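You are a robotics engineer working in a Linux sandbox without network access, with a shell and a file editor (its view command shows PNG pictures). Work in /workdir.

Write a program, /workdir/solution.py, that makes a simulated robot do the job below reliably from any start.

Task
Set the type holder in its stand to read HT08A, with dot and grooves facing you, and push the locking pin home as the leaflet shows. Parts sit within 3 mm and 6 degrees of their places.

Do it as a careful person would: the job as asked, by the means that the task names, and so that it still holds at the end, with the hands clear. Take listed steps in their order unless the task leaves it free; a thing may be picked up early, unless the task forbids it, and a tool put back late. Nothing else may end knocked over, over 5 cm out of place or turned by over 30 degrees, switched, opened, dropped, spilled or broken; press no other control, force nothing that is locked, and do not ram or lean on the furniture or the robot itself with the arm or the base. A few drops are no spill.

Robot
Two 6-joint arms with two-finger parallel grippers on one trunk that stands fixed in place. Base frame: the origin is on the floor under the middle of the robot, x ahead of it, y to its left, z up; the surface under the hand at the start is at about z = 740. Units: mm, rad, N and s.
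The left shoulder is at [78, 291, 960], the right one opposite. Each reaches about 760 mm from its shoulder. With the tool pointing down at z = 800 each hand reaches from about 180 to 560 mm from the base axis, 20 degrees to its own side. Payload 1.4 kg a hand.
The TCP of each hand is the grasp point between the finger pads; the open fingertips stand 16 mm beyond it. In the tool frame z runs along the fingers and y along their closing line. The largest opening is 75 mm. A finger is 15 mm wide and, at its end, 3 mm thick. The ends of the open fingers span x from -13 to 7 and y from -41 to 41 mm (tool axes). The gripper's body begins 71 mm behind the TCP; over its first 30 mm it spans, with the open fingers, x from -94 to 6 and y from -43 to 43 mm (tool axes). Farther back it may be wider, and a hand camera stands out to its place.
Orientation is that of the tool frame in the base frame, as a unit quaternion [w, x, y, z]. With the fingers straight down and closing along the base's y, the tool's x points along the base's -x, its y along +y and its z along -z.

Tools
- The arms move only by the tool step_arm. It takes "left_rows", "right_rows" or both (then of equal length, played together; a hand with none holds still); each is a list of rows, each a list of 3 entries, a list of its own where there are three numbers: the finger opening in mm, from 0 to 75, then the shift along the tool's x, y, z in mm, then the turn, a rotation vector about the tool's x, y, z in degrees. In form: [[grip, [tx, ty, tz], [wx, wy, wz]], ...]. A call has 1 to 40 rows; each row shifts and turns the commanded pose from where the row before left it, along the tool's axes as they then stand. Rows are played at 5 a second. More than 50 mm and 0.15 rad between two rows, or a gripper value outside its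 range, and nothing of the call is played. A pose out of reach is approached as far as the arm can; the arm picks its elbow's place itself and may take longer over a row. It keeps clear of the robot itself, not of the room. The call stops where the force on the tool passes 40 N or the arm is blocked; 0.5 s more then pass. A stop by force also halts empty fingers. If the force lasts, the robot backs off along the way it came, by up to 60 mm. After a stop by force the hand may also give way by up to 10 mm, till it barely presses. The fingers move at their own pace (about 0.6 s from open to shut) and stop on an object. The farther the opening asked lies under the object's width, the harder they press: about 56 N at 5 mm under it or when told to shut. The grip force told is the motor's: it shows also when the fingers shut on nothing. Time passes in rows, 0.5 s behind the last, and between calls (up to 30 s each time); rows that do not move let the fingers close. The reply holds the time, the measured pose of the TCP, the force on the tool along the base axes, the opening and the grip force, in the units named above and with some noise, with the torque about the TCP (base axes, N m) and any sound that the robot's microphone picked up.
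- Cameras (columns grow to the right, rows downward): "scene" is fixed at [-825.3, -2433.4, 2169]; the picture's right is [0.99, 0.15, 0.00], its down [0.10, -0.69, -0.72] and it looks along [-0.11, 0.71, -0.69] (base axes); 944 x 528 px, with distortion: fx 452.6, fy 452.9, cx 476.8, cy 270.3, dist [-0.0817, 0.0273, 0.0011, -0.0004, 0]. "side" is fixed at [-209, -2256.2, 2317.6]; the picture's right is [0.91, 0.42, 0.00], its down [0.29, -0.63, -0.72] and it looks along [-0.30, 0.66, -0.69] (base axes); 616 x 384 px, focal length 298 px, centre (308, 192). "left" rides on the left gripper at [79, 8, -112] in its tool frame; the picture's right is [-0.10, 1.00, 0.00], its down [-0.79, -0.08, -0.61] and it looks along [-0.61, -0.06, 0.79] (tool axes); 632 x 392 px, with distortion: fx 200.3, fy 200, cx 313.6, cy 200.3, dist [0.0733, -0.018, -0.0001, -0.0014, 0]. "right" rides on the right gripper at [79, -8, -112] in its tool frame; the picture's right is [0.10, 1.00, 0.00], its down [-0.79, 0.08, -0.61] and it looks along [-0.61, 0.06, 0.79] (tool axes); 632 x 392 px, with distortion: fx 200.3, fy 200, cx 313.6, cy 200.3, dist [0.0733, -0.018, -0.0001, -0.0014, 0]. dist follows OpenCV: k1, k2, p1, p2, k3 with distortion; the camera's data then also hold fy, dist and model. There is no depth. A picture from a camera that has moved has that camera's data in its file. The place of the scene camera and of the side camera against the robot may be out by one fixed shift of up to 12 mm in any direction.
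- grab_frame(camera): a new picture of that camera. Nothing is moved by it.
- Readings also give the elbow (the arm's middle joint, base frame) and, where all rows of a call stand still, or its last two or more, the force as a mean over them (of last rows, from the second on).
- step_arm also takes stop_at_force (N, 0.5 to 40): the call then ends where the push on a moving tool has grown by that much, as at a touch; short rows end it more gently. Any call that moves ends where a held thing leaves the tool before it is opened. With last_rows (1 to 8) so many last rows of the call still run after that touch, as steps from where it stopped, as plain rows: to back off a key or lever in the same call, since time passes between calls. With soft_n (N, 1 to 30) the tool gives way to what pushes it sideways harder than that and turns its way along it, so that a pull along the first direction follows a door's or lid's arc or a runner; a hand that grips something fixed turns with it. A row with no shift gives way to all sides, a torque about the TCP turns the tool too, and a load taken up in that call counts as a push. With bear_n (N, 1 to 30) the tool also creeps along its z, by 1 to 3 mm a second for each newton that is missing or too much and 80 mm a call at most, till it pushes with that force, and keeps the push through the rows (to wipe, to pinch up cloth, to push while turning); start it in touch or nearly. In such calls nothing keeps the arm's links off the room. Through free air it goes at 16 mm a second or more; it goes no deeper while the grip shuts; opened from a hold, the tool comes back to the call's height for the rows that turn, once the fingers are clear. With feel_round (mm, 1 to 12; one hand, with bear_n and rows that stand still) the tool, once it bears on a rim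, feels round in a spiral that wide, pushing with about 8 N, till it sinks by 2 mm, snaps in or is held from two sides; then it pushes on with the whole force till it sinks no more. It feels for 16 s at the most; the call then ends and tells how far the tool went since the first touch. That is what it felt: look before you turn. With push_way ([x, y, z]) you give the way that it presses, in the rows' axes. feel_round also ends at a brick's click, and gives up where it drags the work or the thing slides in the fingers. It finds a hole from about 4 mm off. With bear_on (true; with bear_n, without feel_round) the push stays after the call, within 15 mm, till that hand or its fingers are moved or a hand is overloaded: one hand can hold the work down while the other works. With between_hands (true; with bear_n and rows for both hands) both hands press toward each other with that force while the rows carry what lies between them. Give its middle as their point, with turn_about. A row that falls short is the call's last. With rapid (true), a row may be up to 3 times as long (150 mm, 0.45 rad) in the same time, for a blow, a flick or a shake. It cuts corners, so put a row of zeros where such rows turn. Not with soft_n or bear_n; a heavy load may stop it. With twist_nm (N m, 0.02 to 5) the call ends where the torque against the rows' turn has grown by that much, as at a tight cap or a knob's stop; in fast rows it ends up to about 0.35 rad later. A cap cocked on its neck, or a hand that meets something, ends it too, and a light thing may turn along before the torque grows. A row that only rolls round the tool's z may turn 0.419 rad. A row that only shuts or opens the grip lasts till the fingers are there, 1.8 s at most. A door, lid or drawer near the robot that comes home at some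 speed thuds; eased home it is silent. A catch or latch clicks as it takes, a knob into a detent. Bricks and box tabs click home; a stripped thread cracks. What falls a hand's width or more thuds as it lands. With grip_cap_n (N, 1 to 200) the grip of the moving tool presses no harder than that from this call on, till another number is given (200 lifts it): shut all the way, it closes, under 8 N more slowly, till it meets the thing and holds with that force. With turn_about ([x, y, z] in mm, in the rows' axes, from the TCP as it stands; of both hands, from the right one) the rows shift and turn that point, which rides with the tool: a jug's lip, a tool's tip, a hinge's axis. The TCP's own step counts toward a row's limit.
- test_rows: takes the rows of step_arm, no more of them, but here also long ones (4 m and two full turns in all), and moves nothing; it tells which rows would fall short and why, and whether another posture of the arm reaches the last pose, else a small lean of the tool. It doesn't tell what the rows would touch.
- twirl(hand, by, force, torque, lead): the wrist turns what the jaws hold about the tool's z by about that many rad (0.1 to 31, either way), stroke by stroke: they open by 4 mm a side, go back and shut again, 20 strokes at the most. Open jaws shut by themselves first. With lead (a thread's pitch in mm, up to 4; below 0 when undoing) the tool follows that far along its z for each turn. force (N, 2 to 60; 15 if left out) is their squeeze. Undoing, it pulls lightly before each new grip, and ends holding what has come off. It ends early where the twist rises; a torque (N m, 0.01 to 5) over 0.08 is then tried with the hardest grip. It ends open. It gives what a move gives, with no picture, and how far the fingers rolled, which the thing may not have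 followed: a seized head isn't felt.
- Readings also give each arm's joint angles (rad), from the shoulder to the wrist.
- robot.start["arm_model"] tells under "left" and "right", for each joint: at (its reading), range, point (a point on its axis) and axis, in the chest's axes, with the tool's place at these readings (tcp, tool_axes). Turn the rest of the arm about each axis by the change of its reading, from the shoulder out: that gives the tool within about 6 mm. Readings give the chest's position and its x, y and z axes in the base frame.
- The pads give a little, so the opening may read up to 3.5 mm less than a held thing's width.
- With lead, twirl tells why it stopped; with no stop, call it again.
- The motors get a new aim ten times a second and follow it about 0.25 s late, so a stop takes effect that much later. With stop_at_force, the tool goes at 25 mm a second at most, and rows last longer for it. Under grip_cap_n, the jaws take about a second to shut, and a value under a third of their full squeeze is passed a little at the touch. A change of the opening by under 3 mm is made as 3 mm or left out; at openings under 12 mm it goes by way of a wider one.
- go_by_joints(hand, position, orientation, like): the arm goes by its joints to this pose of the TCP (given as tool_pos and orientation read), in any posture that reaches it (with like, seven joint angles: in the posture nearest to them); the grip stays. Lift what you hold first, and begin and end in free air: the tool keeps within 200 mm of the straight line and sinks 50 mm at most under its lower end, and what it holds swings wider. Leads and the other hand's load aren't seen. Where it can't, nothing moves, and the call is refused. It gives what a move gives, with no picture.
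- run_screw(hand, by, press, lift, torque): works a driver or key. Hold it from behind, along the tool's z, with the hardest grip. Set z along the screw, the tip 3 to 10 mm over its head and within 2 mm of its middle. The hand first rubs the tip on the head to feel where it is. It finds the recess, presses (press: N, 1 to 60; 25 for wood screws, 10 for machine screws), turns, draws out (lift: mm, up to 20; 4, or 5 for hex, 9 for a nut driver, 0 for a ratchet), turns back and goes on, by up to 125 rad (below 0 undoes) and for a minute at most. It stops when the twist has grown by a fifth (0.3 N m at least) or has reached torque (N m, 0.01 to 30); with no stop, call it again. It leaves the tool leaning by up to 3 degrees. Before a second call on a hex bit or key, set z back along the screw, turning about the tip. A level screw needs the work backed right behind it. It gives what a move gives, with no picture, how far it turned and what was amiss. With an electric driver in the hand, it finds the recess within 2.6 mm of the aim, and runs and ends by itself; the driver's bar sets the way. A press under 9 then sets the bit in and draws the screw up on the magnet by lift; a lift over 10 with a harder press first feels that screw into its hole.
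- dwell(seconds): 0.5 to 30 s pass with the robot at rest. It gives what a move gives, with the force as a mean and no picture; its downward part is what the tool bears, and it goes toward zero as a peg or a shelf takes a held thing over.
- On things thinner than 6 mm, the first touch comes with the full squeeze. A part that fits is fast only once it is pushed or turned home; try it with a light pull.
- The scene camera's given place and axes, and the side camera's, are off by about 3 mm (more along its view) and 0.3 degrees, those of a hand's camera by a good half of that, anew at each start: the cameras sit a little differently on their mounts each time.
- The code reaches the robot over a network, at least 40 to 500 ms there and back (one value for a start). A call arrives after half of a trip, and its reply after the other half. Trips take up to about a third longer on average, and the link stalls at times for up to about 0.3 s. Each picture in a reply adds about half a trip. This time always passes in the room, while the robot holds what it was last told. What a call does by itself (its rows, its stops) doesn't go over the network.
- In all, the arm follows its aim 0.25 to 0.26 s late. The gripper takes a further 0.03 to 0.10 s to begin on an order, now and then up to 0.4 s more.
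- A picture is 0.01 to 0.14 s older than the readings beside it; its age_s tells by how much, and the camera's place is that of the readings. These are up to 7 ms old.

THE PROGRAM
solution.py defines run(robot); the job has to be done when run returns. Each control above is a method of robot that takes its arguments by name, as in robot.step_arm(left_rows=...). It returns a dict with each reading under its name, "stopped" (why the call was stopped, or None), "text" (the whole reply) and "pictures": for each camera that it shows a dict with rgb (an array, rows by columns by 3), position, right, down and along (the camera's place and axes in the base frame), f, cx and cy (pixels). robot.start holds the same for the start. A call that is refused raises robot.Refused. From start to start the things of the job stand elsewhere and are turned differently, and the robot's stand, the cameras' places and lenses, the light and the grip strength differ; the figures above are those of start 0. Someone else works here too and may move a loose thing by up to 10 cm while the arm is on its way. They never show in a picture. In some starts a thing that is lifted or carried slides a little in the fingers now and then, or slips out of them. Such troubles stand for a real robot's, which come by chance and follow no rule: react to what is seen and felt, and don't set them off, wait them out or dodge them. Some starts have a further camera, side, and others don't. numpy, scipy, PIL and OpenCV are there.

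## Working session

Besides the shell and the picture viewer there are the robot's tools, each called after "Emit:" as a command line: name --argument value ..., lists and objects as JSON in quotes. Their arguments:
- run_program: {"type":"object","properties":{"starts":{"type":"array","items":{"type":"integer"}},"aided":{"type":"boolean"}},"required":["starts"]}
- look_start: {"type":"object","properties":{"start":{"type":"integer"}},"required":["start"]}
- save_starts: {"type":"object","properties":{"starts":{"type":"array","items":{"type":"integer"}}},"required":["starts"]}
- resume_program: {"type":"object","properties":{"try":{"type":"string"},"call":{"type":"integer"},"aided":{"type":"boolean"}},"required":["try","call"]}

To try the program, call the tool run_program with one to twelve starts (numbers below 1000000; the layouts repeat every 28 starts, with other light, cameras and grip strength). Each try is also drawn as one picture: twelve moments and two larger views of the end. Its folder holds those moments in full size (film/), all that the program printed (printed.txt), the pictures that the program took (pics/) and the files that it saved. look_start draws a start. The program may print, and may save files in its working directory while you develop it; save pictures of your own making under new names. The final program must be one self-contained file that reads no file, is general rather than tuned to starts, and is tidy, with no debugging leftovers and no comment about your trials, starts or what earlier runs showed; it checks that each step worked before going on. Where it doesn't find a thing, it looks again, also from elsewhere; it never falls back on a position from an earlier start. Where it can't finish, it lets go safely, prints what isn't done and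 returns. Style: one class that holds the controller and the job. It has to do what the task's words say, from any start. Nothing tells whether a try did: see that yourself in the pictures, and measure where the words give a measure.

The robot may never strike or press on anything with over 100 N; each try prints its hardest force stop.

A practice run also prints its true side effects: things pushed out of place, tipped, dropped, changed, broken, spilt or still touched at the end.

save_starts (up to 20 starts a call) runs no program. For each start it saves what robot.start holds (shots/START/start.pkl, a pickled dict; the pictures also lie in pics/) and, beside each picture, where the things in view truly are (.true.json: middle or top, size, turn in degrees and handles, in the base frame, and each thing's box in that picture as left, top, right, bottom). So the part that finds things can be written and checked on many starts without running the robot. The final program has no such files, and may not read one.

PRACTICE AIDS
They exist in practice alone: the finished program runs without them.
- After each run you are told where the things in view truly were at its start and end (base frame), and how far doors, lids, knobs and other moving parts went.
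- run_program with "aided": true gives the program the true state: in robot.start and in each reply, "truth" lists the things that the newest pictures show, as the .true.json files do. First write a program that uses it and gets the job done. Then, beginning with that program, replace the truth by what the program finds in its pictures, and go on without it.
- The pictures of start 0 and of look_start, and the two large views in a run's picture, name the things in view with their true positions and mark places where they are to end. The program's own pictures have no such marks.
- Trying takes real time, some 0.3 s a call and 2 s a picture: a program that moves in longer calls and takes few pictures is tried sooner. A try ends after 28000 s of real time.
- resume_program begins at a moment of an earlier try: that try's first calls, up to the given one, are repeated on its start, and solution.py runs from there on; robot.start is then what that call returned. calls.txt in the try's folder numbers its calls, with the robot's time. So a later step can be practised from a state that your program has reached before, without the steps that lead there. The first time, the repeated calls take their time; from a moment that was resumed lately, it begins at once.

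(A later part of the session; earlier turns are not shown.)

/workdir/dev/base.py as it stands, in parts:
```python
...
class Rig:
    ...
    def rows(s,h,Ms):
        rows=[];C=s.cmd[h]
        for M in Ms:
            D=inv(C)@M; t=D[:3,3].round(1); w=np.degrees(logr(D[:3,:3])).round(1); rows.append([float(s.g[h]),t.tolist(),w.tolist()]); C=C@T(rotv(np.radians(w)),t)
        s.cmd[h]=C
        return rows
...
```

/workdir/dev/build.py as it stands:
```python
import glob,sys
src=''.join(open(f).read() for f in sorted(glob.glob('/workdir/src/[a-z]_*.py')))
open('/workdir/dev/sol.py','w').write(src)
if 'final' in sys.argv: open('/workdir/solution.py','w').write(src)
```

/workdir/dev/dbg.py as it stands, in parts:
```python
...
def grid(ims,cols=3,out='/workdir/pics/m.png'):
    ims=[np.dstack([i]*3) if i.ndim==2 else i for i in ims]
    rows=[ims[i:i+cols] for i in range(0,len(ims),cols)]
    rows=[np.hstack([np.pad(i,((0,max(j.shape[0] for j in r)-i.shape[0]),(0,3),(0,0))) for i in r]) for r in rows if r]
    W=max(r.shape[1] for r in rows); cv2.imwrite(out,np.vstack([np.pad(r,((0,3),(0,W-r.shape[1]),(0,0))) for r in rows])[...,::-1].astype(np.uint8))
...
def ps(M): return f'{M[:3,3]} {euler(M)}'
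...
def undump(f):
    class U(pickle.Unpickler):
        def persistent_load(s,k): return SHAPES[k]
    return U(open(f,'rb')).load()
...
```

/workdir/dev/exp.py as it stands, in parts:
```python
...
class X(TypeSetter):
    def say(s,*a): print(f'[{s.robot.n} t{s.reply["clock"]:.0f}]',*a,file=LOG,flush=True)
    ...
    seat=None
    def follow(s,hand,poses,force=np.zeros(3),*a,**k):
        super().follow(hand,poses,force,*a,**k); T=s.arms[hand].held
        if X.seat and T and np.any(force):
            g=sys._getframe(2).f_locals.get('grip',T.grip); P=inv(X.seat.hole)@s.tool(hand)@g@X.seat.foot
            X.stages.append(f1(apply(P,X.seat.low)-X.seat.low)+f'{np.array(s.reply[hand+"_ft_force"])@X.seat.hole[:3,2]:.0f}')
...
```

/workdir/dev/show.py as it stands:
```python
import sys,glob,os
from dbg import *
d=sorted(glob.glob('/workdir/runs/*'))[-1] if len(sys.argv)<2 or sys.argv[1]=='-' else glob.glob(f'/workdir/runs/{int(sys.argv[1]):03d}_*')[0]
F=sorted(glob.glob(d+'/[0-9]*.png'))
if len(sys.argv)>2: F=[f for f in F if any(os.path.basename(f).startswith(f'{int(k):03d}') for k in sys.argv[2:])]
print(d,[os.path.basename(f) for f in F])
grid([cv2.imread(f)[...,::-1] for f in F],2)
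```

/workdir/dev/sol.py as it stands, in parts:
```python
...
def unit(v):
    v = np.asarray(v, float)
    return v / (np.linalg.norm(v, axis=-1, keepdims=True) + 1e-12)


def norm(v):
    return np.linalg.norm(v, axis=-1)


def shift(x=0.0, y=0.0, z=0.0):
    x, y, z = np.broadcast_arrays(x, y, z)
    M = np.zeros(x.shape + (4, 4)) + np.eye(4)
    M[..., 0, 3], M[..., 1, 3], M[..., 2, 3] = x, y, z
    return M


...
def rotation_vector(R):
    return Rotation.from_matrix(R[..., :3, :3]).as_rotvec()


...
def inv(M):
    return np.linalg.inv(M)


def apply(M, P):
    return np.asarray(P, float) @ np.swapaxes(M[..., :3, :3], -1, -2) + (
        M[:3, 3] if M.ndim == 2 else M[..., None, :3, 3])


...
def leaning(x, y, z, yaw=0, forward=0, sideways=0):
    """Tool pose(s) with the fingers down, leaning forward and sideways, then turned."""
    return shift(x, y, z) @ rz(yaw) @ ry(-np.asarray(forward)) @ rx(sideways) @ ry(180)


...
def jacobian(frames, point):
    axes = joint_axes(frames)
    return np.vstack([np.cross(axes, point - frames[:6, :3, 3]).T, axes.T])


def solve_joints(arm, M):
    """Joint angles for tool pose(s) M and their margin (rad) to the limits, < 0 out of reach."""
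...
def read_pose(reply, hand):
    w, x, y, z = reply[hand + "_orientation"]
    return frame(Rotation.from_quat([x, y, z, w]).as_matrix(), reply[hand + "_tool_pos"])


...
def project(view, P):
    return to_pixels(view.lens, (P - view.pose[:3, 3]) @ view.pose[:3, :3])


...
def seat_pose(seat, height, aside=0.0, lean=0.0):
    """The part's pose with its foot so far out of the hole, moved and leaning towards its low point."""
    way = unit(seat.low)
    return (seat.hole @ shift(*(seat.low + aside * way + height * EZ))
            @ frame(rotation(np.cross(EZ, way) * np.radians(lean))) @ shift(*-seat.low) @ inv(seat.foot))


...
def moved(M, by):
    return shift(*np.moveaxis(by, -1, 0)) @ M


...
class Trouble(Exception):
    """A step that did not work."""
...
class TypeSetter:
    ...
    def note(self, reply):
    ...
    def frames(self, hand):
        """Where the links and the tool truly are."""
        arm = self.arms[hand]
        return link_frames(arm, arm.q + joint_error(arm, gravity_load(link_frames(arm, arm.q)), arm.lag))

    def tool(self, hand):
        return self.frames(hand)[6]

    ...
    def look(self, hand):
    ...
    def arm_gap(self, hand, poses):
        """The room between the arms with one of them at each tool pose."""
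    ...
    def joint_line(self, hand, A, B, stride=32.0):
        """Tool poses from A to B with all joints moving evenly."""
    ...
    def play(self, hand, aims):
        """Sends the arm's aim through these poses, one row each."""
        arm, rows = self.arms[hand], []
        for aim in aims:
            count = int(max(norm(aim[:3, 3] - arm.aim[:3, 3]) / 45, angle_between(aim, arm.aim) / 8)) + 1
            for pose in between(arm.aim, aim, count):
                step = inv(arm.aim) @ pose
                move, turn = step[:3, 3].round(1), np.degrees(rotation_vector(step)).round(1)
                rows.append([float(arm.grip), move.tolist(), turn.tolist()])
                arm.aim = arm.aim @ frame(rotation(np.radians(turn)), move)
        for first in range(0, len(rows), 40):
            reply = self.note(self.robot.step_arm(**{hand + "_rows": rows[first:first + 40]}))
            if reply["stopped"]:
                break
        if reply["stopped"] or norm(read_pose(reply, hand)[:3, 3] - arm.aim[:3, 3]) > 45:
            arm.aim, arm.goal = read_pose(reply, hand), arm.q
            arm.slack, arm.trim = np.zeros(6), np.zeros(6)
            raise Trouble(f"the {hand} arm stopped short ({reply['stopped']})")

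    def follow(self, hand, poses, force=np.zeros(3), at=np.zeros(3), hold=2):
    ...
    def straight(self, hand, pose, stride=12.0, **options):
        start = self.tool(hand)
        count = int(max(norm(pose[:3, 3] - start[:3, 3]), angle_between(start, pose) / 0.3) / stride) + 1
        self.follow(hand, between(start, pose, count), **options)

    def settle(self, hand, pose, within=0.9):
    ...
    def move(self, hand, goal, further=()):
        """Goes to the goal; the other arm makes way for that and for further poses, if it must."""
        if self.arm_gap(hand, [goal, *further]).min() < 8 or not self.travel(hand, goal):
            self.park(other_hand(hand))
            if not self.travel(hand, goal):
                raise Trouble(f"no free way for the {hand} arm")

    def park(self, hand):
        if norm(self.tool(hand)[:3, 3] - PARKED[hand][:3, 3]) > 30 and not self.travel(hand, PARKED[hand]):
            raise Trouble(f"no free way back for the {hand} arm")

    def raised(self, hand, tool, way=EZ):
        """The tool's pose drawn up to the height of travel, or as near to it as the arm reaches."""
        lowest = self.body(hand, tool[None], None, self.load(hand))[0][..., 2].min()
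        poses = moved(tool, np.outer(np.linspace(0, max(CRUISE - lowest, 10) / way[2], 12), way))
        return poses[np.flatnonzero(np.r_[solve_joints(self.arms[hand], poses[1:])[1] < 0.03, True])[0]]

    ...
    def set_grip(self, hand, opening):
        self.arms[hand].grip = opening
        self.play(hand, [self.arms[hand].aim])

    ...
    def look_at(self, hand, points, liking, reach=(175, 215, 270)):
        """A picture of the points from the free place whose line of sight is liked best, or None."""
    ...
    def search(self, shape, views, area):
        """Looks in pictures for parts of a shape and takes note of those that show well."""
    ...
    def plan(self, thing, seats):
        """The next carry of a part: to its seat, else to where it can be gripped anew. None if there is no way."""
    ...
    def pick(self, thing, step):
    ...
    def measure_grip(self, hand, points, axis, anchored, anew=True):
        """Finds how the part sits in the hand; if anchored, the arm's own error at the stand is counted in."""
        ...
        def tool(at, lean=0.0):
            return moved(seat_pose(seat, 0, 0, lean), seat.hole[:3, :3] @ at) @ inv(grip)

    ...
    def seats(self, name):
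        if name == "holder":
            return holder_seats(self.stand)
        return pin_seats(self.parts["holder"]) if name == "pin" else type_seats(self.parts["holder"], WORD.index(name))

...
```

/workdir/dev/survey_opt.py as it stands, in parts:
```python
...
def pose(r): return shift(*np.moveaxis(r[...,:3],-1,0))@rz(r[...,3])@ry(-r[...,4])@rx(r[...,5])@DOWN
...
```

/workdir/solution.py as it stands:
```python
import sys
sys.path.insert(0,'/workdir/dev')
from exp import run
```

View /workdir/pics/m.png

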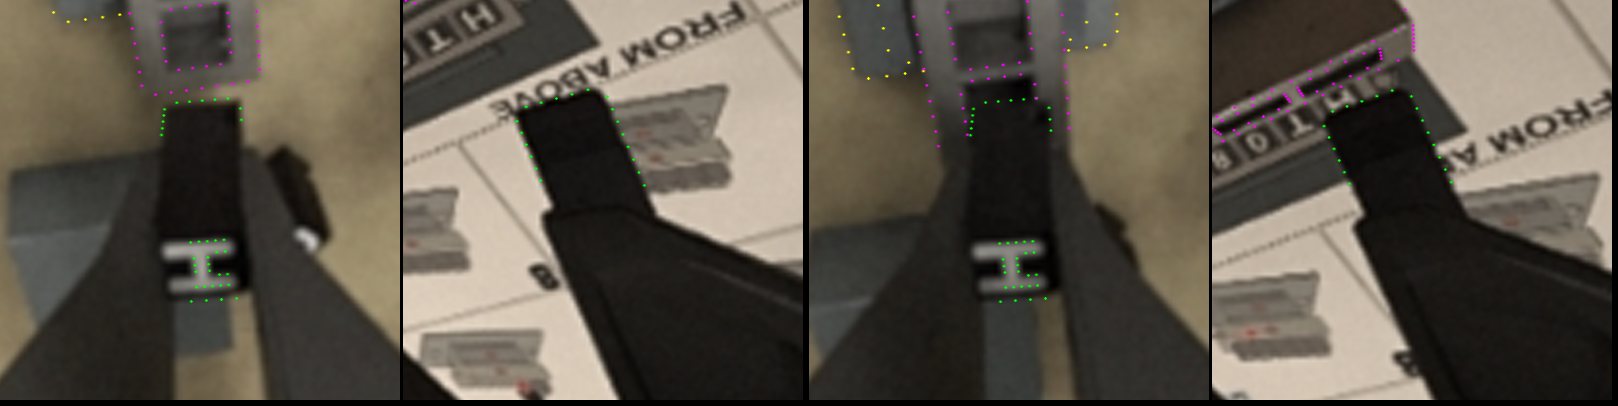

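```bash
cd /workdir/dev; python3 - <<'E'
p='exp.py'; s=open(p).read()
s=s.replace("    def follow(s,hand","""    def play(s,hand,aims):
        try: super().play(hand,aims)
        except Trouble: s.say('PLAY',ps(aims[-1]),s.reply['text'][:600]); raise
    def follow(s,hand""",1)
open(p,'w').write(s)
E
cat > todo.py <<'E'
T=j.parts['H']; seats=j.seats('H'); st=j.plan(T,seats); j.pick(T,st); hand=st.hand; seat=st.seat
j.move(hand,seat_pose(seat,30,0,0)@inv(T.grip))
g0=j.arm_gap; j.arm_gap=lambda h,p: g0(h,p)+25
import sol
sol.SIGHTS=unit([(0.9,-0.2,1),(-0.9,-0.2,1),(1.2,0,1),(-1.2,0,1),(1,-0.7,1),(-1,-0.7,1)])
ims=[]
for pt,d in ((apply(T.pose,[0,0,-16]),[-1,0,0.1]),(apply(T.pose,[0,0,-16]),[0,-1,0.1]),(apply(j.parts['holder'].pose,[34,0,1]),[0,-1,1]),(apply(j.parts['holder'].pose,[48,-8,-10]),[0,-1,0.3])):
    if len(ims)==2: j.park('left')
    try: v=j.look_at('right',[pt],lambda s:2*s@unit(d),(70,90,110,130,150))
    except Trouble:
        print(j.reply['text']); a=read_pose(j.reply,'right'); j.set_grip('right',75); print(ps(a),ps(read_pose(j.reply,'right'))); v=j.look('right')
    if v:
        c=project(v,pt[None])[0]; print(v.pose[:3,3]-pt); h=30000/200/norm(v.pose[:3,3]-pt)*40
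        s=250/h; ims.append(cv2.warpAffine((255*(v.rgb/255.)**0.6).astype(np.uint8),np.array([[s,0,s*(h-c[0])],[0,s,s*(h-c[1])]]),(500,500),flags=cv2.INTER_CUBIC))
    else: ims.append(np.zeros((9,9,3)))
grid(ims,2,'001_close.png')
E
```

```text
(no output)
```

Emit:
resume_program --try "020_start11" --call 75

```text
start 11: the program ran to its end; ended at 202 s after 22 calls; force stops 0; side effects: type h is still touched; picture: runs/027_start11/film.png
truly, at the start (base frame, mm): type holder middle [246.0, 131.0, 773.0], turned -101.0 degrees; figure eight type middle [392.0, 35.0, 761.0], turned 123.0 degrees; letter a type middle [576.0, 87.0, 761.0], turned 143.0 degrees; letter h type middle [309.0, 288.0, 761.0], turned 126.0 degrees; figure zero type middle [441.0, 230.0, 761.0], turned -141.0 degrees; letter t type middle [549.0, 4.0, 761.0], turned -138.0 degrees; locking pin middle [281.0, -115.0, 745.0], turned -4.0 degrees; pin rest middle [350.0, -45.0, 752.0], turned -90.0 degrees; letter v type middle [317.0, 219.0, 767.0], turned -90.0 degrees; letter x type middle [317.0, 127.0, 767.0], turned -90.0 degrees; letter m type middle [363.0, 173.0, 767.0], turned -90.0 degrees; medium collet middle [315.0, -215.0, 760.0], turned -90.0 degrees; type block middle [340.0, 150.0, 748.0], turned -90.0 degrees; chuck body middle [405.0, -218.0, 779.0], turned -90.0 degrees; small collet middle [315.0, -280.0, 760.0], turned -90.0 degrees; chuck body middle [475.0, -218.0, 779.0], turned -90.0 degrees
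truly, at the end (base frame, mm): type holder middle [470.0, 100.0, 784.0], turned -90.0 degrees; figure eight type middle [392.0, 35.0, 761.0], turned 123.0 degrees; letter a type middle [576.0, 87.0, 761.0], turned 143.0 degrees; letter h type middle [298.0, 332.0, 930.0], turned 180.0 degrees; letter t type middle [549.0, 4.0, 761.0], turned -138.0 degrees; locking pin middle [281.0, -115.0, 745.0], turned -4.0 degrees; holder block middle [500.0, 250.0, 759.0], turned -90.0 degrees; leaflet middle [733.0, 212.0, 873.0], turned -81.0 degrees; letter m type middle [363.0, 173.0, 767.0], turned -90.0 degrees; pin rest middle [350.0, -45.0, 752.0], turned -90.0 degrees; type block middle [340.0, 150.0, 748.0], turned -90.0 degrees; chuck body middle [545.0, -218.0, 779.0], turned -90.0 degrees; chuck body middle [475.0, -218.0, 779.0], turned -90.0 degrees; chuck block middle [475.0, -218.0, 755.0], turned -90.0 degrees; chuck body middle [405.0, -218.0, 779.0], turned -90.0 degrees; medium collet middle [315.0, -215.0, 760.0], turned -90.0 degrees
```

```bash
cd /workdir; cut -c1-900 runs/$(ls runs | tail -1)/log.txt; cd dev; python3 show.py
```

```text
resume 160.7 /workdir/dev/ck/run/11_160.7.pkl
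[75 t161] plan H left c4.2 o30 [ 3. -0. 11.] x[ 1.  -0.   0.2] z[ 0.2 -0.  -1. ] low [ 7. -7.  0.]
[77 t165]   place a0.71 n90 [-0.6  1.8 -0.1 -0.3 -0.1  0.5]
[79 t167]   place a0.72 n90 [ 0.  -0.9 -0.1 -0.2 -0.1 -0.6]
[87 t186] PLAY [464.36  28.46 863.63] [152.04  28.07 116.51] clock: 186.3
left_tool_pos: [468.2, 131.4, 894.4]
left_orientation: [-0.057, -0.689, 0.719, -0.076]
left_ft_force: [-3.8, 0.3, -0.7]
left_torque: [0.03, -0.04, -0.02]
left_width: 12.9
left_grasp_force: 60.2
left_joint angles: [0.229, 0.588, 0.0, 1.449, 1.038, 1.393, 1.763]
left_elbow: [222.1, 261.9, 1180.1]
right_tool_pos: [466.1, -23.6, 869.4]
right_orientation: [0.292, 0.397, 0.87, 0.023]
right_ft_force: [-3.2, -3.4, 1.2]
right_torque: [-0.01, 0.11, 0.04]
right_width: 74.9
right_grasp_force: 0.0
right_joint angles: [0.682, 0.627, 0.0, 1.489, 0.693, 2.075, 1.454]
right_elbow: [194.9, -189.9, 
clock: 186.3
left_tool_pos: [468.2, 131.4, 894.4]
left_orientation: [-0.057, -0.689, 0.719, -0.076]
left_ft_force: [-3.8, 0.3, -0.7]
left_torque: [0.03, -0.04, -0.02]
left_width: 12.9
left_grasp_force: 60.2
left_joint angles: [0.229, 0.588, 0.0, 1.449, 1.038, 1.393, 1.763]
left_elbow: [222.1, 261.9, 1180.1]
right_tool_pos: [466.1, -23.6, 869.4]
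right_orientation: [0.292, 0.397, 0.87, 0.023]
right_ft_force: [-3.2, -3.4, 1.2]
right_torque: [-0.01, 0.11, 0.04]
right_width: 74.9
right_grasp_force: 0.0
right_joint angles: [0.682, 0.627, 0.0, 1.489, 0.693, 2.075, 1.454]
right_elbow: [194.9, -189.9, 1174.1]
right hand out of reach, approached as far as the arm can: row 17 (row 17: the arm would meet the other arm; short by 21.0 mm and 0.052 rad)
right joints allow a turn about the tool's z of: [0.524, 0.0]
chest position: [-0.1, -0.0, 959.9]
chest axes: [[1.0, 0.0, 0.0], [0.0, 1.0, 0.0], [0.0, 0.0, 1.0]]
[466.1 -23.6 869.4] [161.84  29.32 126.15] [467.  -23.8 869.7] [161.47  29.54 125.43]
[-108.57  -91.42   60.43]
[90 t188] PLAY [363.81  93.34 848.95] [-154.39   31.48  -20.83] clock: 188.3
left_tool_pos: [468.2, 131.4, 894.4]
left_orientation: [-0.057, -0.689, 0.719, -0.076]
left_ft_force: [-3.3, 0.3, -0.9]
left_torque: [0.04, -0.06, -0.03]
left_width: 12.9
left_grasp_force: 59.5
left_joint angles: [0.229, 0.588, 0.0, 1.449, 1.038, 1.393, 1.763]
left_elbow: [222.1, 261.9, 1180.1]
right_tool_pos: [468.1, -24.0, 869.6]
right_orientation: [0.297, 0.404, 0.865, 0.024]
right_ft_force: [-1.2, -2.3, 0.0]
right_torque: [-0.02, 0.05, 0.04]
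right_width: 74.9
right_grasp_force: 0.0
right_joint angles: [0.682, 0.627, 0.0, 1.489, 0.688, 2.082, 1.468]
right_elbow: [196.1, -190.0,
clock: 188.3
left_tool_pos: [468.2, 131.4, 894.4]
left_orientation: [-0.057, -0.689, 0.719, -0.076]
left_ft_force: [-3.3, 0.3, -0.9]
left_torque: [0.04, -0.06, -0.03]
left_width: 12.9
left_grasp_force: 59.5
left_joint angles: [0.229, 0.588, 0.0, 1.449, 1.038, 1.393, 1.763]
left_elbow: [222.1, 261.9, 1180.1]
right_tool_pos: [468.1, -24.0, 869.6]
right_orientation: [0.297, 0.404, 0.865, 0.024]
right_ft_force: [-1.2, -2.3, 0.0]
right_torque: [-0.02, 0.05, 0.04]
right_width: 74.9
right_grasp_force: 0.0
right_joint angles: [0.682, 0.627, 0.0, 1.489, 0.688, 2.082, 1.468]
right_elbow: [196.1, -190.0, 1174.0]
right hand out of reach, approached as far as the arm can: row 2 (row 2: the arm would meet the other arm; short by 12.0 mm and 0.122 rad)
right joints allow a turn about the tool's z of: [0.524, 0.0]
chest position: [-0.1, -0.0, 959.9]
chest axes: [[1.0, 0.0, 0.0], [0.0, 1.0, 0.0], [0.0, 0.0, 1.0]]
[468.1 -24.  869.6] [161.11  29.62 124.89] [468.1 -24.  869.6] [161.11  29.62 124.89]
[-107.29  -91.     60.07]
[ -3.1  -82.03  67.96]
[ 16.02 -80.32  33.18]
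[97 t202] end 23
/workdir/runs/027_start11 ['001_close.png']
```

View /workdir/pics/m.png

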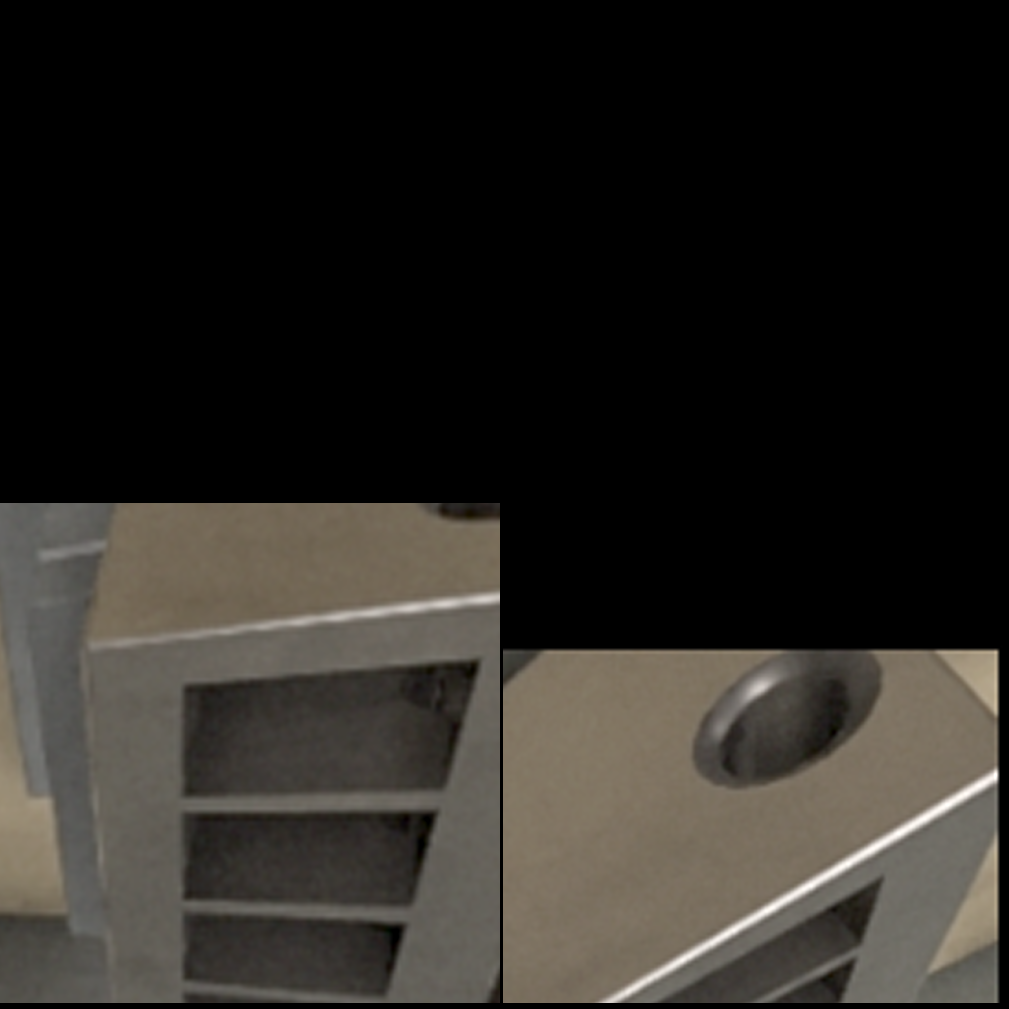

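```bash
cd /workdir; python3 - <<'E'
p='src/m_ctrl.py'; s=open(p).read()
s=s.replace('''            if reply["stopped"]:
                break
        if reply["stopped"] or norm(read_pose(reply, hand)[:3, 3] - arm.aim[:3, 3]) > 45:
            arm.aim, arm.goal = read_pose(reply, hand), arm.q
            arm.slack, arm.trim = np.zeros(6), np.zeros(6)
            raise Trouble(f"the {hand} arm stopped short ({reply['stopped']})")
''','''            if reply["stopped"] or "out of reach" in reply["text"]:
                arm.aim, arm.goal = read_pose(reply, hand), arm.q
                arm.slack, arm.trim = np.zeros(6), np.zeros(6)
                raise Trouble(f"the {hand} arm stopped short: {reply['stopped'] or 'out of reach'}")
''')
open(p,'w').write(s)
p='dev/exp.py'; s=open(p).read()
s=s.replace("s.reply['text'][:600])","s.reply['stopped'],[l for l in s.reply['text'].split(chr(10)) if 'reach' in l],s.arm_gap(hand,[s.tool(hand)]))")
open(p,'w').write(s)
E
cd dev; python3 build.py; cat > todo.py <<'E'
import sol
sol.SIGHTS=unit([(0.9,-0.2,1),(-0.9,-0.2,1),(1.1,0,1),(-1.1,0,1),(0.8,-0.4,1),(-0.8,-0.4,1)])
ims=[]; j.park('left')
for n,d in (('8',[0,-1,0.3]),('8',[1,0,0.3]),('T',[0,-1,0.3]),('T',[-1,0,0.3])):
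    pt=apply(j.parts[n].pose,[0,0,-8])
    v=j.look_at('right',[pt],lambda s:2*s@unit(d),(70,90,110,130,150))
    if v:
        c=project(v,pt[None])[0]; print(v.pose[:3,3]-pt); h=30000/200/norm(v.pose[:3,3]-pt)*50
        s=250/h; ims.append(cv2.warpAffine((255*(v.rgb/255.)**0.5).astype(np.uint8),np.array([[s,0,s*(h-c[0])],[0,s,s*(h-c[1])]]),(500,500),flags=cv2.INTER_CUBIC))
grid(ims,2,'001_close.png')
E
python3 - <<'E'
from dbg import *
import exp
j=undump(glob.glob('ck/run/11_160*.pkl')[0])
for h,p,q in (('left',[468.2,131.4,894.4],[-0.057, -0.689, 0.719, -0.076]),('right',[466.1, -23.6, 869.4],[0.292, 0.397, 0.87, 0.023])):
    j.reply[h+'_tool_pos']=p; j.reply[h+'_orientation']=q
j.reply['left_width']=13; j.note(j.reply); print(j.arm_gap('right',[j.tool('right')]),j.arm_gap('left',[j.tool('left')]))
E
```

```text
[14.73] [-2.32]
```

Emit:
resume_program --try "020_start11" --call 75

```text
start 11: the program ran to its end; ended at 187 s after 9 calls; force stops 0; side effects: none; picture: runs/028_start11/film.png
truly, at the start (base frame, mm): type holder middle [246.0, 131.0, 773.0], turned -101.0 degrees; figure eight type middle [392.0, 35.0, 761.0], turned 123.0 degrees; letter a type middle [576.0, 87.0, 761.0], turned 143.0 degrees; letter h type middle [309.0, 288.0, 761.0], turned 126.0 degrees; figure zero type middle [441.0, 230.0, 761.0], turned -141.0 degrees; letter t type middle [549.0, 4.0, 761.0], turned -138.0 degrees; locking pin middle [281.0, -115.0, 745.0], turned -4.0 degrees; pin rest middle [350.0, -45.0, 752.0], turned -90.0 degrees; letter v type middle [317.0, 219.0, 767.0], turned -90.0 degrees; letter x type middle [317.0, 127.0, 767.0], turned -90.0 degrees; letter m type middle [363.0, 173.0, 767.0], turned -90.0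 degrees; medium collet middle [315.0, -215.0, 760.0], turned -90.0 degrees; type block middle [340.0, 150.0, 748.0], turned -90.0 degrees; chuck body middle [405.0, -218.0, 779.0], turned -90.0 degrees; small collet middle [315.0, -280.0, 760.0], turned -90.0 degrees; chuck body middle [475.0, -218.0, 779.0], turned -90.0 degrees
truly, at the end (base frame, mm): type holder middle [470.0, 100.0, 784.0], turned -90.0 degrees; figure eight type middle [392.0, 35.0, 761.0], turned 123.0 degrees; letter a type middle [576.0, 87.0, 761.0], turned 143.0 degrees; letter t type middle [549.0, 4.0, 761.0], turned -138.0 degrees; chuck body middle [545.0, -218.0, 779.0], turned -90.0 degrees; chuck body middle [475.0, -218.0, 779.0], turned -90.0 degrees; chuck block middle [475.0, -218.0, 755.0], turned -90.0 degrees; chuck body middle [405.0, -218.0, 779.0], turned -90.0 degrees; pin rest middle [350.0, -45.0, 752.0], turned -90.0 degrees; letter v type middle [317.0, 219.0, 767.0], turned -90.0 degrees; medium collet middle [315.0, -215.0, 760.0], turned -90.0 degrees; letter m type middle [363.0, 173.0, 767.0], turned -90.0 degrees; letter x type middle [317.0, 127.0, 767.0], turned -90.0 degrees; type block middle [340.0, 150.0, 748.0], turned -90.0 degrees; small collet middle [315.0, -280.0, 760.0], turned -90.0 degrees; holder block middle [500.0, 250.0, 759.0], turned -90.0 degrees
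```

```bash
cd /workdir; ./L; cd dev; python3 show.py
```

```text
runs/028_start11
resume 160.7 /workdir/dev/ck/run/11_160.7.pkl
[ -22.7  -122.23   83.31]
[ 97.43   0.08 110.92]
[  -5.06 -112.96   96.86]
[-120.1   -20.74   84.68]
[84 t187] end 10
/workdir/runs/028_start11 ['001_close.png']
```

View /workdir/pics/m.png

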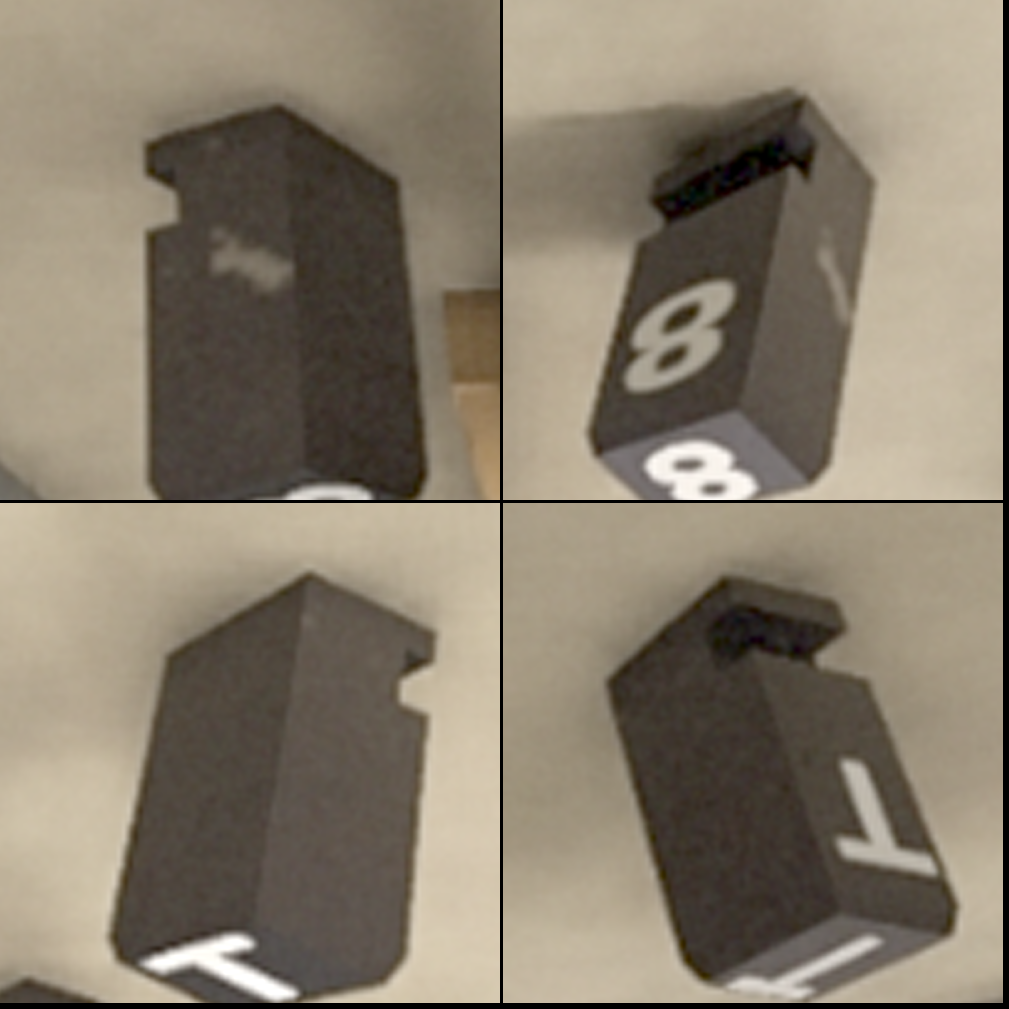

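```bash
cd /workdir/dev; cat > todo.py <<'E'
T=j.parts['H']; seats=j.seats('H'); st=j.plan(T,seats); j.pick(T,st); hand=st.hand; seat=seats[0]
axis,mouth,grip=seat.hole[:3,2],seat.hole[:3,3],T.grip
j.move(hand,j.raised(hand,seat_pose(seat,seat.hover,2,seat.lean)@inv(grip)))
lean=14; way=unit(seat.low); R=seat.hole[:3,:3]
for h,aside in ((seat.hover,2),(6,-1.7)):
    j.straight(hand,seat_pose(seat,h,aside,lean)@inv(grip),8); grip=j.measure_grip(hand,[mouth+2*axis,apply(T.pose@seat.foot,-EZ)],axis,True,h==seat.hover)
tool=lambda at: moved(seat_pose(seat,0,0,lean),R@at)@inv(grip)
where=lambda M: apply(inv(seat.hole)@M@grip@seat.foot,seat.low)-seat.low
fr=j.frames(hand); J=jacobian(fr,apply(fr[6]@grip@seat.foot,seat.low))[:3]; print(R.T@J@np.diag(1/STIFFNESS)@J.T@R/1000)
def rep(tag):
    arm=j.arms[hand]; print(tag,f1(where(j.tool(hand))),'aim',f1(where(arm.aim@inv(read_pose(j.reply,hand))@j.tool(hand))),'F',f1(j.reply[hand+'_ft_force']@R),'dq',f1(np.degrees(solve_joints(arm,arm.aim)[0]-arm.q)))
for mode in ('force','pos'):
    j.straight(hand,tool(3*EZ-3.5*way),2); j.settle(hand,tool(3*EZ-3.5*way),.7); rep('above')
    for z in (1,-1,-2,-3,-4): j.follow(hand,[tool(z*EZ-3.5*way)]); rep(f'z{z}')
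    for k in range(1,9):
        if mode=='force': j.follow(hand,[tool(-4*EZ-3.5*way+min(k,3)*1.5*way)],max(0,k-2)*R@way,apply(grip@seat.foot,seat.low))
        else: j.follow(hand,[tool(-4*EZ-3.5*way+k*2*way)])
        rep(f'{mode}{k}')
    j.follow(hand,[j.tool(hand)]); j.straight(hand,shift(z=16)@j.tool(hand),6)
j.park('right')
import re
rng=np.random.default_rng(0); out=[]
arm=j.arms['right']
for k in range(60):
    goal=leaning(*(j.tool('left')[:3,3]+rng.uniform(-60,60,3)*[1.5,1,.6]),rng.uniform(-150,150),rng.uniform(-30,20),rng.uniform(-25,25))
    if solve_joints(arm,goal)[1]<.1: continue
    P=j.joint_line('right',arm.aim,goal,14)[:40]; rows=[]; a=arm.aim
    for p in P: d=inv(a)@p; rows.append([75,d[:3,3].tolist(),np.degrees(rotation_vector(d)).tolist()]); a=p
    t=j.robot.test_rows(right_rows=rows)['text']; m=re.search(r'row (\d+): the arm would meet',t)
    if not out: print(t)
    if m: i=int(m.group(1))-1; out.append(j.arm_gap('right',P[max(i-1,0):i+1]).round())
print(np.array(out).T)
E
```

```text
(no output)
```

Emit:
resume_program --try "020_start11" --call 75

```text
start 11: the program ran to its end; ended at 245 s after 62 calls; force stops 0; side effects: type h is still touched; picture: runs/029_start11/film.png
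truly, at the start (base frame, mm): type holder middle [246.0, 131.0, 773.0], turned -101.0 degrees; figure eight type middle [392.0, 35.0, 761.0], turned 123.0 degrees; letter a type middle [576.0, 87.0, 761.0], turned 143.0 degrees; letter h type middle [309.0, 288.0, 761.0], turned 126.0 degrees; figure zero type middle [441.0, 230.0, 761.0], turned -141.0 degrees; letter t type middle [549.0, 4.0, 761.0], turned -138.0 degrees; locking pin middle [281.0, -115.0, 745.0], turned -4.0 degrees; pin rest middle [350.0, -45.0, 752.0], turned -90.0 degrees; letter v type middle [317.0, 219.0, 767.0], turned -90.0 degrees; letter x type middle [317.0, 127.0, 767.0], turned -90.0 degrees; letter m type middle [363.0, 173.0, 767.0], turned -90.0 degrees; medium collet middle [315.0, -215.0, 760.0], turned -90.0 degrees; type block middle [340.0, 150.0, 748.0], turned -90.0 degrees; chuck body middle [405.0, -218.0, 779.0], turned -90.0 degrees; small collet middle [315.0, -280.0, 760.0], turned -90.0 degrees; chuck body middle [475.0, -218.0, 779.0], turned -90.0 degrees
truly, at the end (base frame, mm): type holder middle [470.0, 100.0, 784.0], turned -91.0 degrees; figure eight type middle [392.0, 35.0, 761.0], turned 123.0 degrees; letter a type middle [576.0, 87.0, 761.0], turned 143.0 degrees; letter h type middle [474.0, 130.0, 851.0], turned -91.0 degrees; figure zero type middle [441.0, 230.0, 761.0], turned -141.0 degrees; letter t type middle [549.0, 4.0, 761.0], turned -138.0 degrees; locking pin middle [281.0, -115.0, 745.0], turned -4.0 degrees; letter m type middle [363.0, 173.0, 767.0], turned -90.0 degrees; holder block middle [500.0, 250.0, 759.0], turned -90.0 degrees; type block middle [340.0, 150.0, 748.0], turned -90.0 degrees; large collet middle [315.0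, -345.0, 760.0], turned -90.0 degrees; letter x type middle [317.0, 127.0, 767.0], turned -90.0 degrees; knurled nut middle [320.0, -425.0, 752.0], turned -90.0 degrees; small collet middle [315.0, -280.0, 760.0], turned -90.0 degrees; letter v type middle [317.0, 219.0, 767.0], turned -90.0 degrees; medium collet middle [315.0, -215.0, 760.0], turned -90.0 degrees
```

```bash
cd /workdir; cut -c1-400 runs/$(ls runs | tail -1)/log.txt | head -60
```

```text
resume 160.7 /workdir/dev/ck/run/11_160.7.pkl
[75 t161] plan H left c4.2 o30 [ 3. -0. 11.] x[ 1.  -0.   0.2] z[ 0.2 -0.  -1. ] low [ 7. -7.  0.]
[77 t165]   place a0.71 n90 [-0.6  1.7 -0.1 -0.3 -0.  -0.1]
[79 t167]   place a0.72 n90 [-0.  -0.7 -0.1 -0.2 -0.  -0.3]
[93 t191]   grip w13.3 a0.68 anch [0.63, 0.62] slip [ 0.2 -0.9 -1.9  0.2 -0.8 -0.2] corr [-0.6 -0.2 -2.4  0.3  0.1  0.1]
[96 t193]   grip w13.3 a0.62 anch [0.61, 0.63] slip [ 0.  -0.1 -0.3  0.1  0.2 -0.1] corr [ 1.2  0.1 -3.2  0.6 -0.   0.3]
[[ 2.26  0.36  0.38]
 [ 0.36  3.6  -0.09]
 [ 0.38 -0.09  0.75]]
above [-2.7 -2.7  2.8] aim [-3.2 -2.   3.7] F [-0.6 -3.7 -0.7] dq [ 0.   0.  -0.3  0.2 -0.2 -0.1]
z1 [-3.1 -2.3  0.4] aim [-3.2 -1.9 -1.7] F [0.4 0.6 1.4] dq [-0.   0.3 -0.1 -0.1 -0.1 -0.1]
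z-1 [-3.1 -2.9 -1. ] aim [-3.  -1.6 -3.4] F [-0.5 -2.1  3.7] dq [-0.1  0.2  0.1 -0.5 -0.2 -0.2]
z-2 [-2.8 -2.9 -1. ] aim [-3.1 -1.6 -4.4] F [-0.4 -1.9  3.4] dq [-0.   0.3  0.3 -0.7 -0.2 -0.1]
z-3 [-2.9 -2.9 -1.3] aim [-3.1 -1.7 -5.3] F [-0.6  0.1  4.5] dq [-0.1  0.2  0.5 -0.9 -0.3 -0.2]
z-4 [-2.2 -2.6 -1.4] aim [-3.  -1.6 -6.3] F [0.7 2.  6.2] dq [-0.   0.3  0.6 -1.  -0.3 -0.1]
force1 [-1.  -3.4 -1.3] aim [-1.7 -1.8 -5. ] F [-1.6 -4.3  2.7] dq [-0.   0.7 -0.5 -0.  -0.3 -0.5]
force2 [-0.2 -3.3 -0.9] aim [-0.6 -1.3 -4.6] F [-1.3 -5.5  2.2] dq [-0.   0.3  0.3 -0.8 -0.2 -0.6]
force3 [ 1.1 -1.8 -1.3] aim [ 2.2  2.4 -4.7] F [-2.4 -5.5  3.4] dq [-0.2  0.1  0.4 -1.4 -0.3 -0.5]
force4 [ 2.2  0.4 -2.6] aim [ 4.1  4.8 -4.8] F [0.8 0.  1.1] dq [-0.2  0.1  0.1 -1.2 -0.1 -0.6]
force5 [ 2.8  1.1 -3.6] aim [ 6.   8.  -4.1] F [0.1 2.4 0.8] dq [-0.1  0.2 -0.4 -1.2  0.2 -0.3]
force6 [ 2.8  1.8 -3.1] aim [ 7.9 11.1 -3.4] F [-1.7 -8.2 -1.5] dq [-0.2 -0.   0.  -2.1  0.4 -0.5]
force7 [ 3.3  1.1 -4.2] aim [ 9.5 12.7 -4.5] F [-0.8  2.   0.5] dq [-0.   0.1 -0.2 -2.5  0.7 -0.4]
force8 [ 3.3  2.4 -3. ] aim [11.6 16.6 -2.6] F [-3.3 -9.6 -1.2] dq [-0.2 -0.  -0.1 -3.1  0.9 -0.6]
above [-2.2 -3.   1.9] aim [-0.  -1.2  4.8] F [ 0.5  6.1 -1.4] dq [ 0.1 -0.3 -0.1 -0.2  0.6 -0.2]
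z1 [-0.9  0.3  0.5] aim [ 0.5 -2.2 -0. ] F [-1.8 -3.3  0.2] dq [ 0.  -0.3  0.8 -0.3  0.6 -0.2]
z-1 [-0.5 -1.2 -0.6] aim [ 0.4 -2.8 -2.4] F [0.4 2.  2.4] dq [ 0.  -0.2  0.8 -0.5  0.4 -0.2]
z-2 [ 0.1 -2.2 -2.7] aim [ 0.3 -3.  -4.7] F [0.2 0.5 1.9] dq [-0.1  0.2  0.  -0.  -0.1 -0.2]
z-3 [ 0.2 -1.7 -2. ] aim [ 0.8 -1.4 -1.2] F [-0.3  0.5  1.6] dq [-0.1 -0.3  0.3 -0.3 -0.  -0.4]
z-4 [ 0.6 -1.7 -2.3] aim [ 0.7 -1.7 -3. ] F [0.5 6.3 3.9] dq [-0.   0.2 -0.2  0.1 -0.  -0.2]
pos1 [ 1.2  0.3 -0.4] aim [ 1.6 -2.  -1.5] F [-1.9 -6.4 -0.9] dq [-0.2  0.1  0.   0.4 -0.  -0.5]
pos2 [ 2.1  0.  -2.5] aim [ 2.7 -1.5 -3.5] F [-0.1  2.   0.9] dq [-0.1  0.3 -0.2  0.4  0.1 -0.4]
pos3 [ 2.3  0.  -2.6] aim [ 4.2  0.1 -3.5] F [-1.6 -6.5 -0.5] dq [-0.2  0.1  0.  -0.2  0.1 -0.4]
pos4 [ 3.4  0.3 -2.4] aim [ 6.5  1.3 -3.3] F [-3.3 -6.4  0.2] dq [-0.2  0.1  0.  -0.4  0.4 -0.4]
pos5 [ 2.8  0.4 -3.9] aim [ 5.3  3.4 -4. ] F [-2.2 -5.4 -0.3] dq [-0.1  0.3 -0.6 -0.2  0.3 -0.4]
pos6 [ 3.4  0.6 -3. ] aim [ 6.8  4.7 -4. ] F [-3.  -7.1 -1.7] dq [-0.1  0.3 -0.4 -0.7  0.4 -0.4]
pos7 [ 3.7  1.  -3. ] aim [ 8.3  6.2 -4. ] F [-3.8 -7.9 -0.7] dq [-0.   0.3 -0.3 -1.1  0.9 -0.4]
pos8 [ 3.9  1.1 -3.1] aim [ 9.9  7.4 -3.9] F [-4.1 -8.1 -0.2] dq [-0.1  0.4 -0.5 -1.2  0.9 -0.5]
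[]
[137 t245] end 49
```

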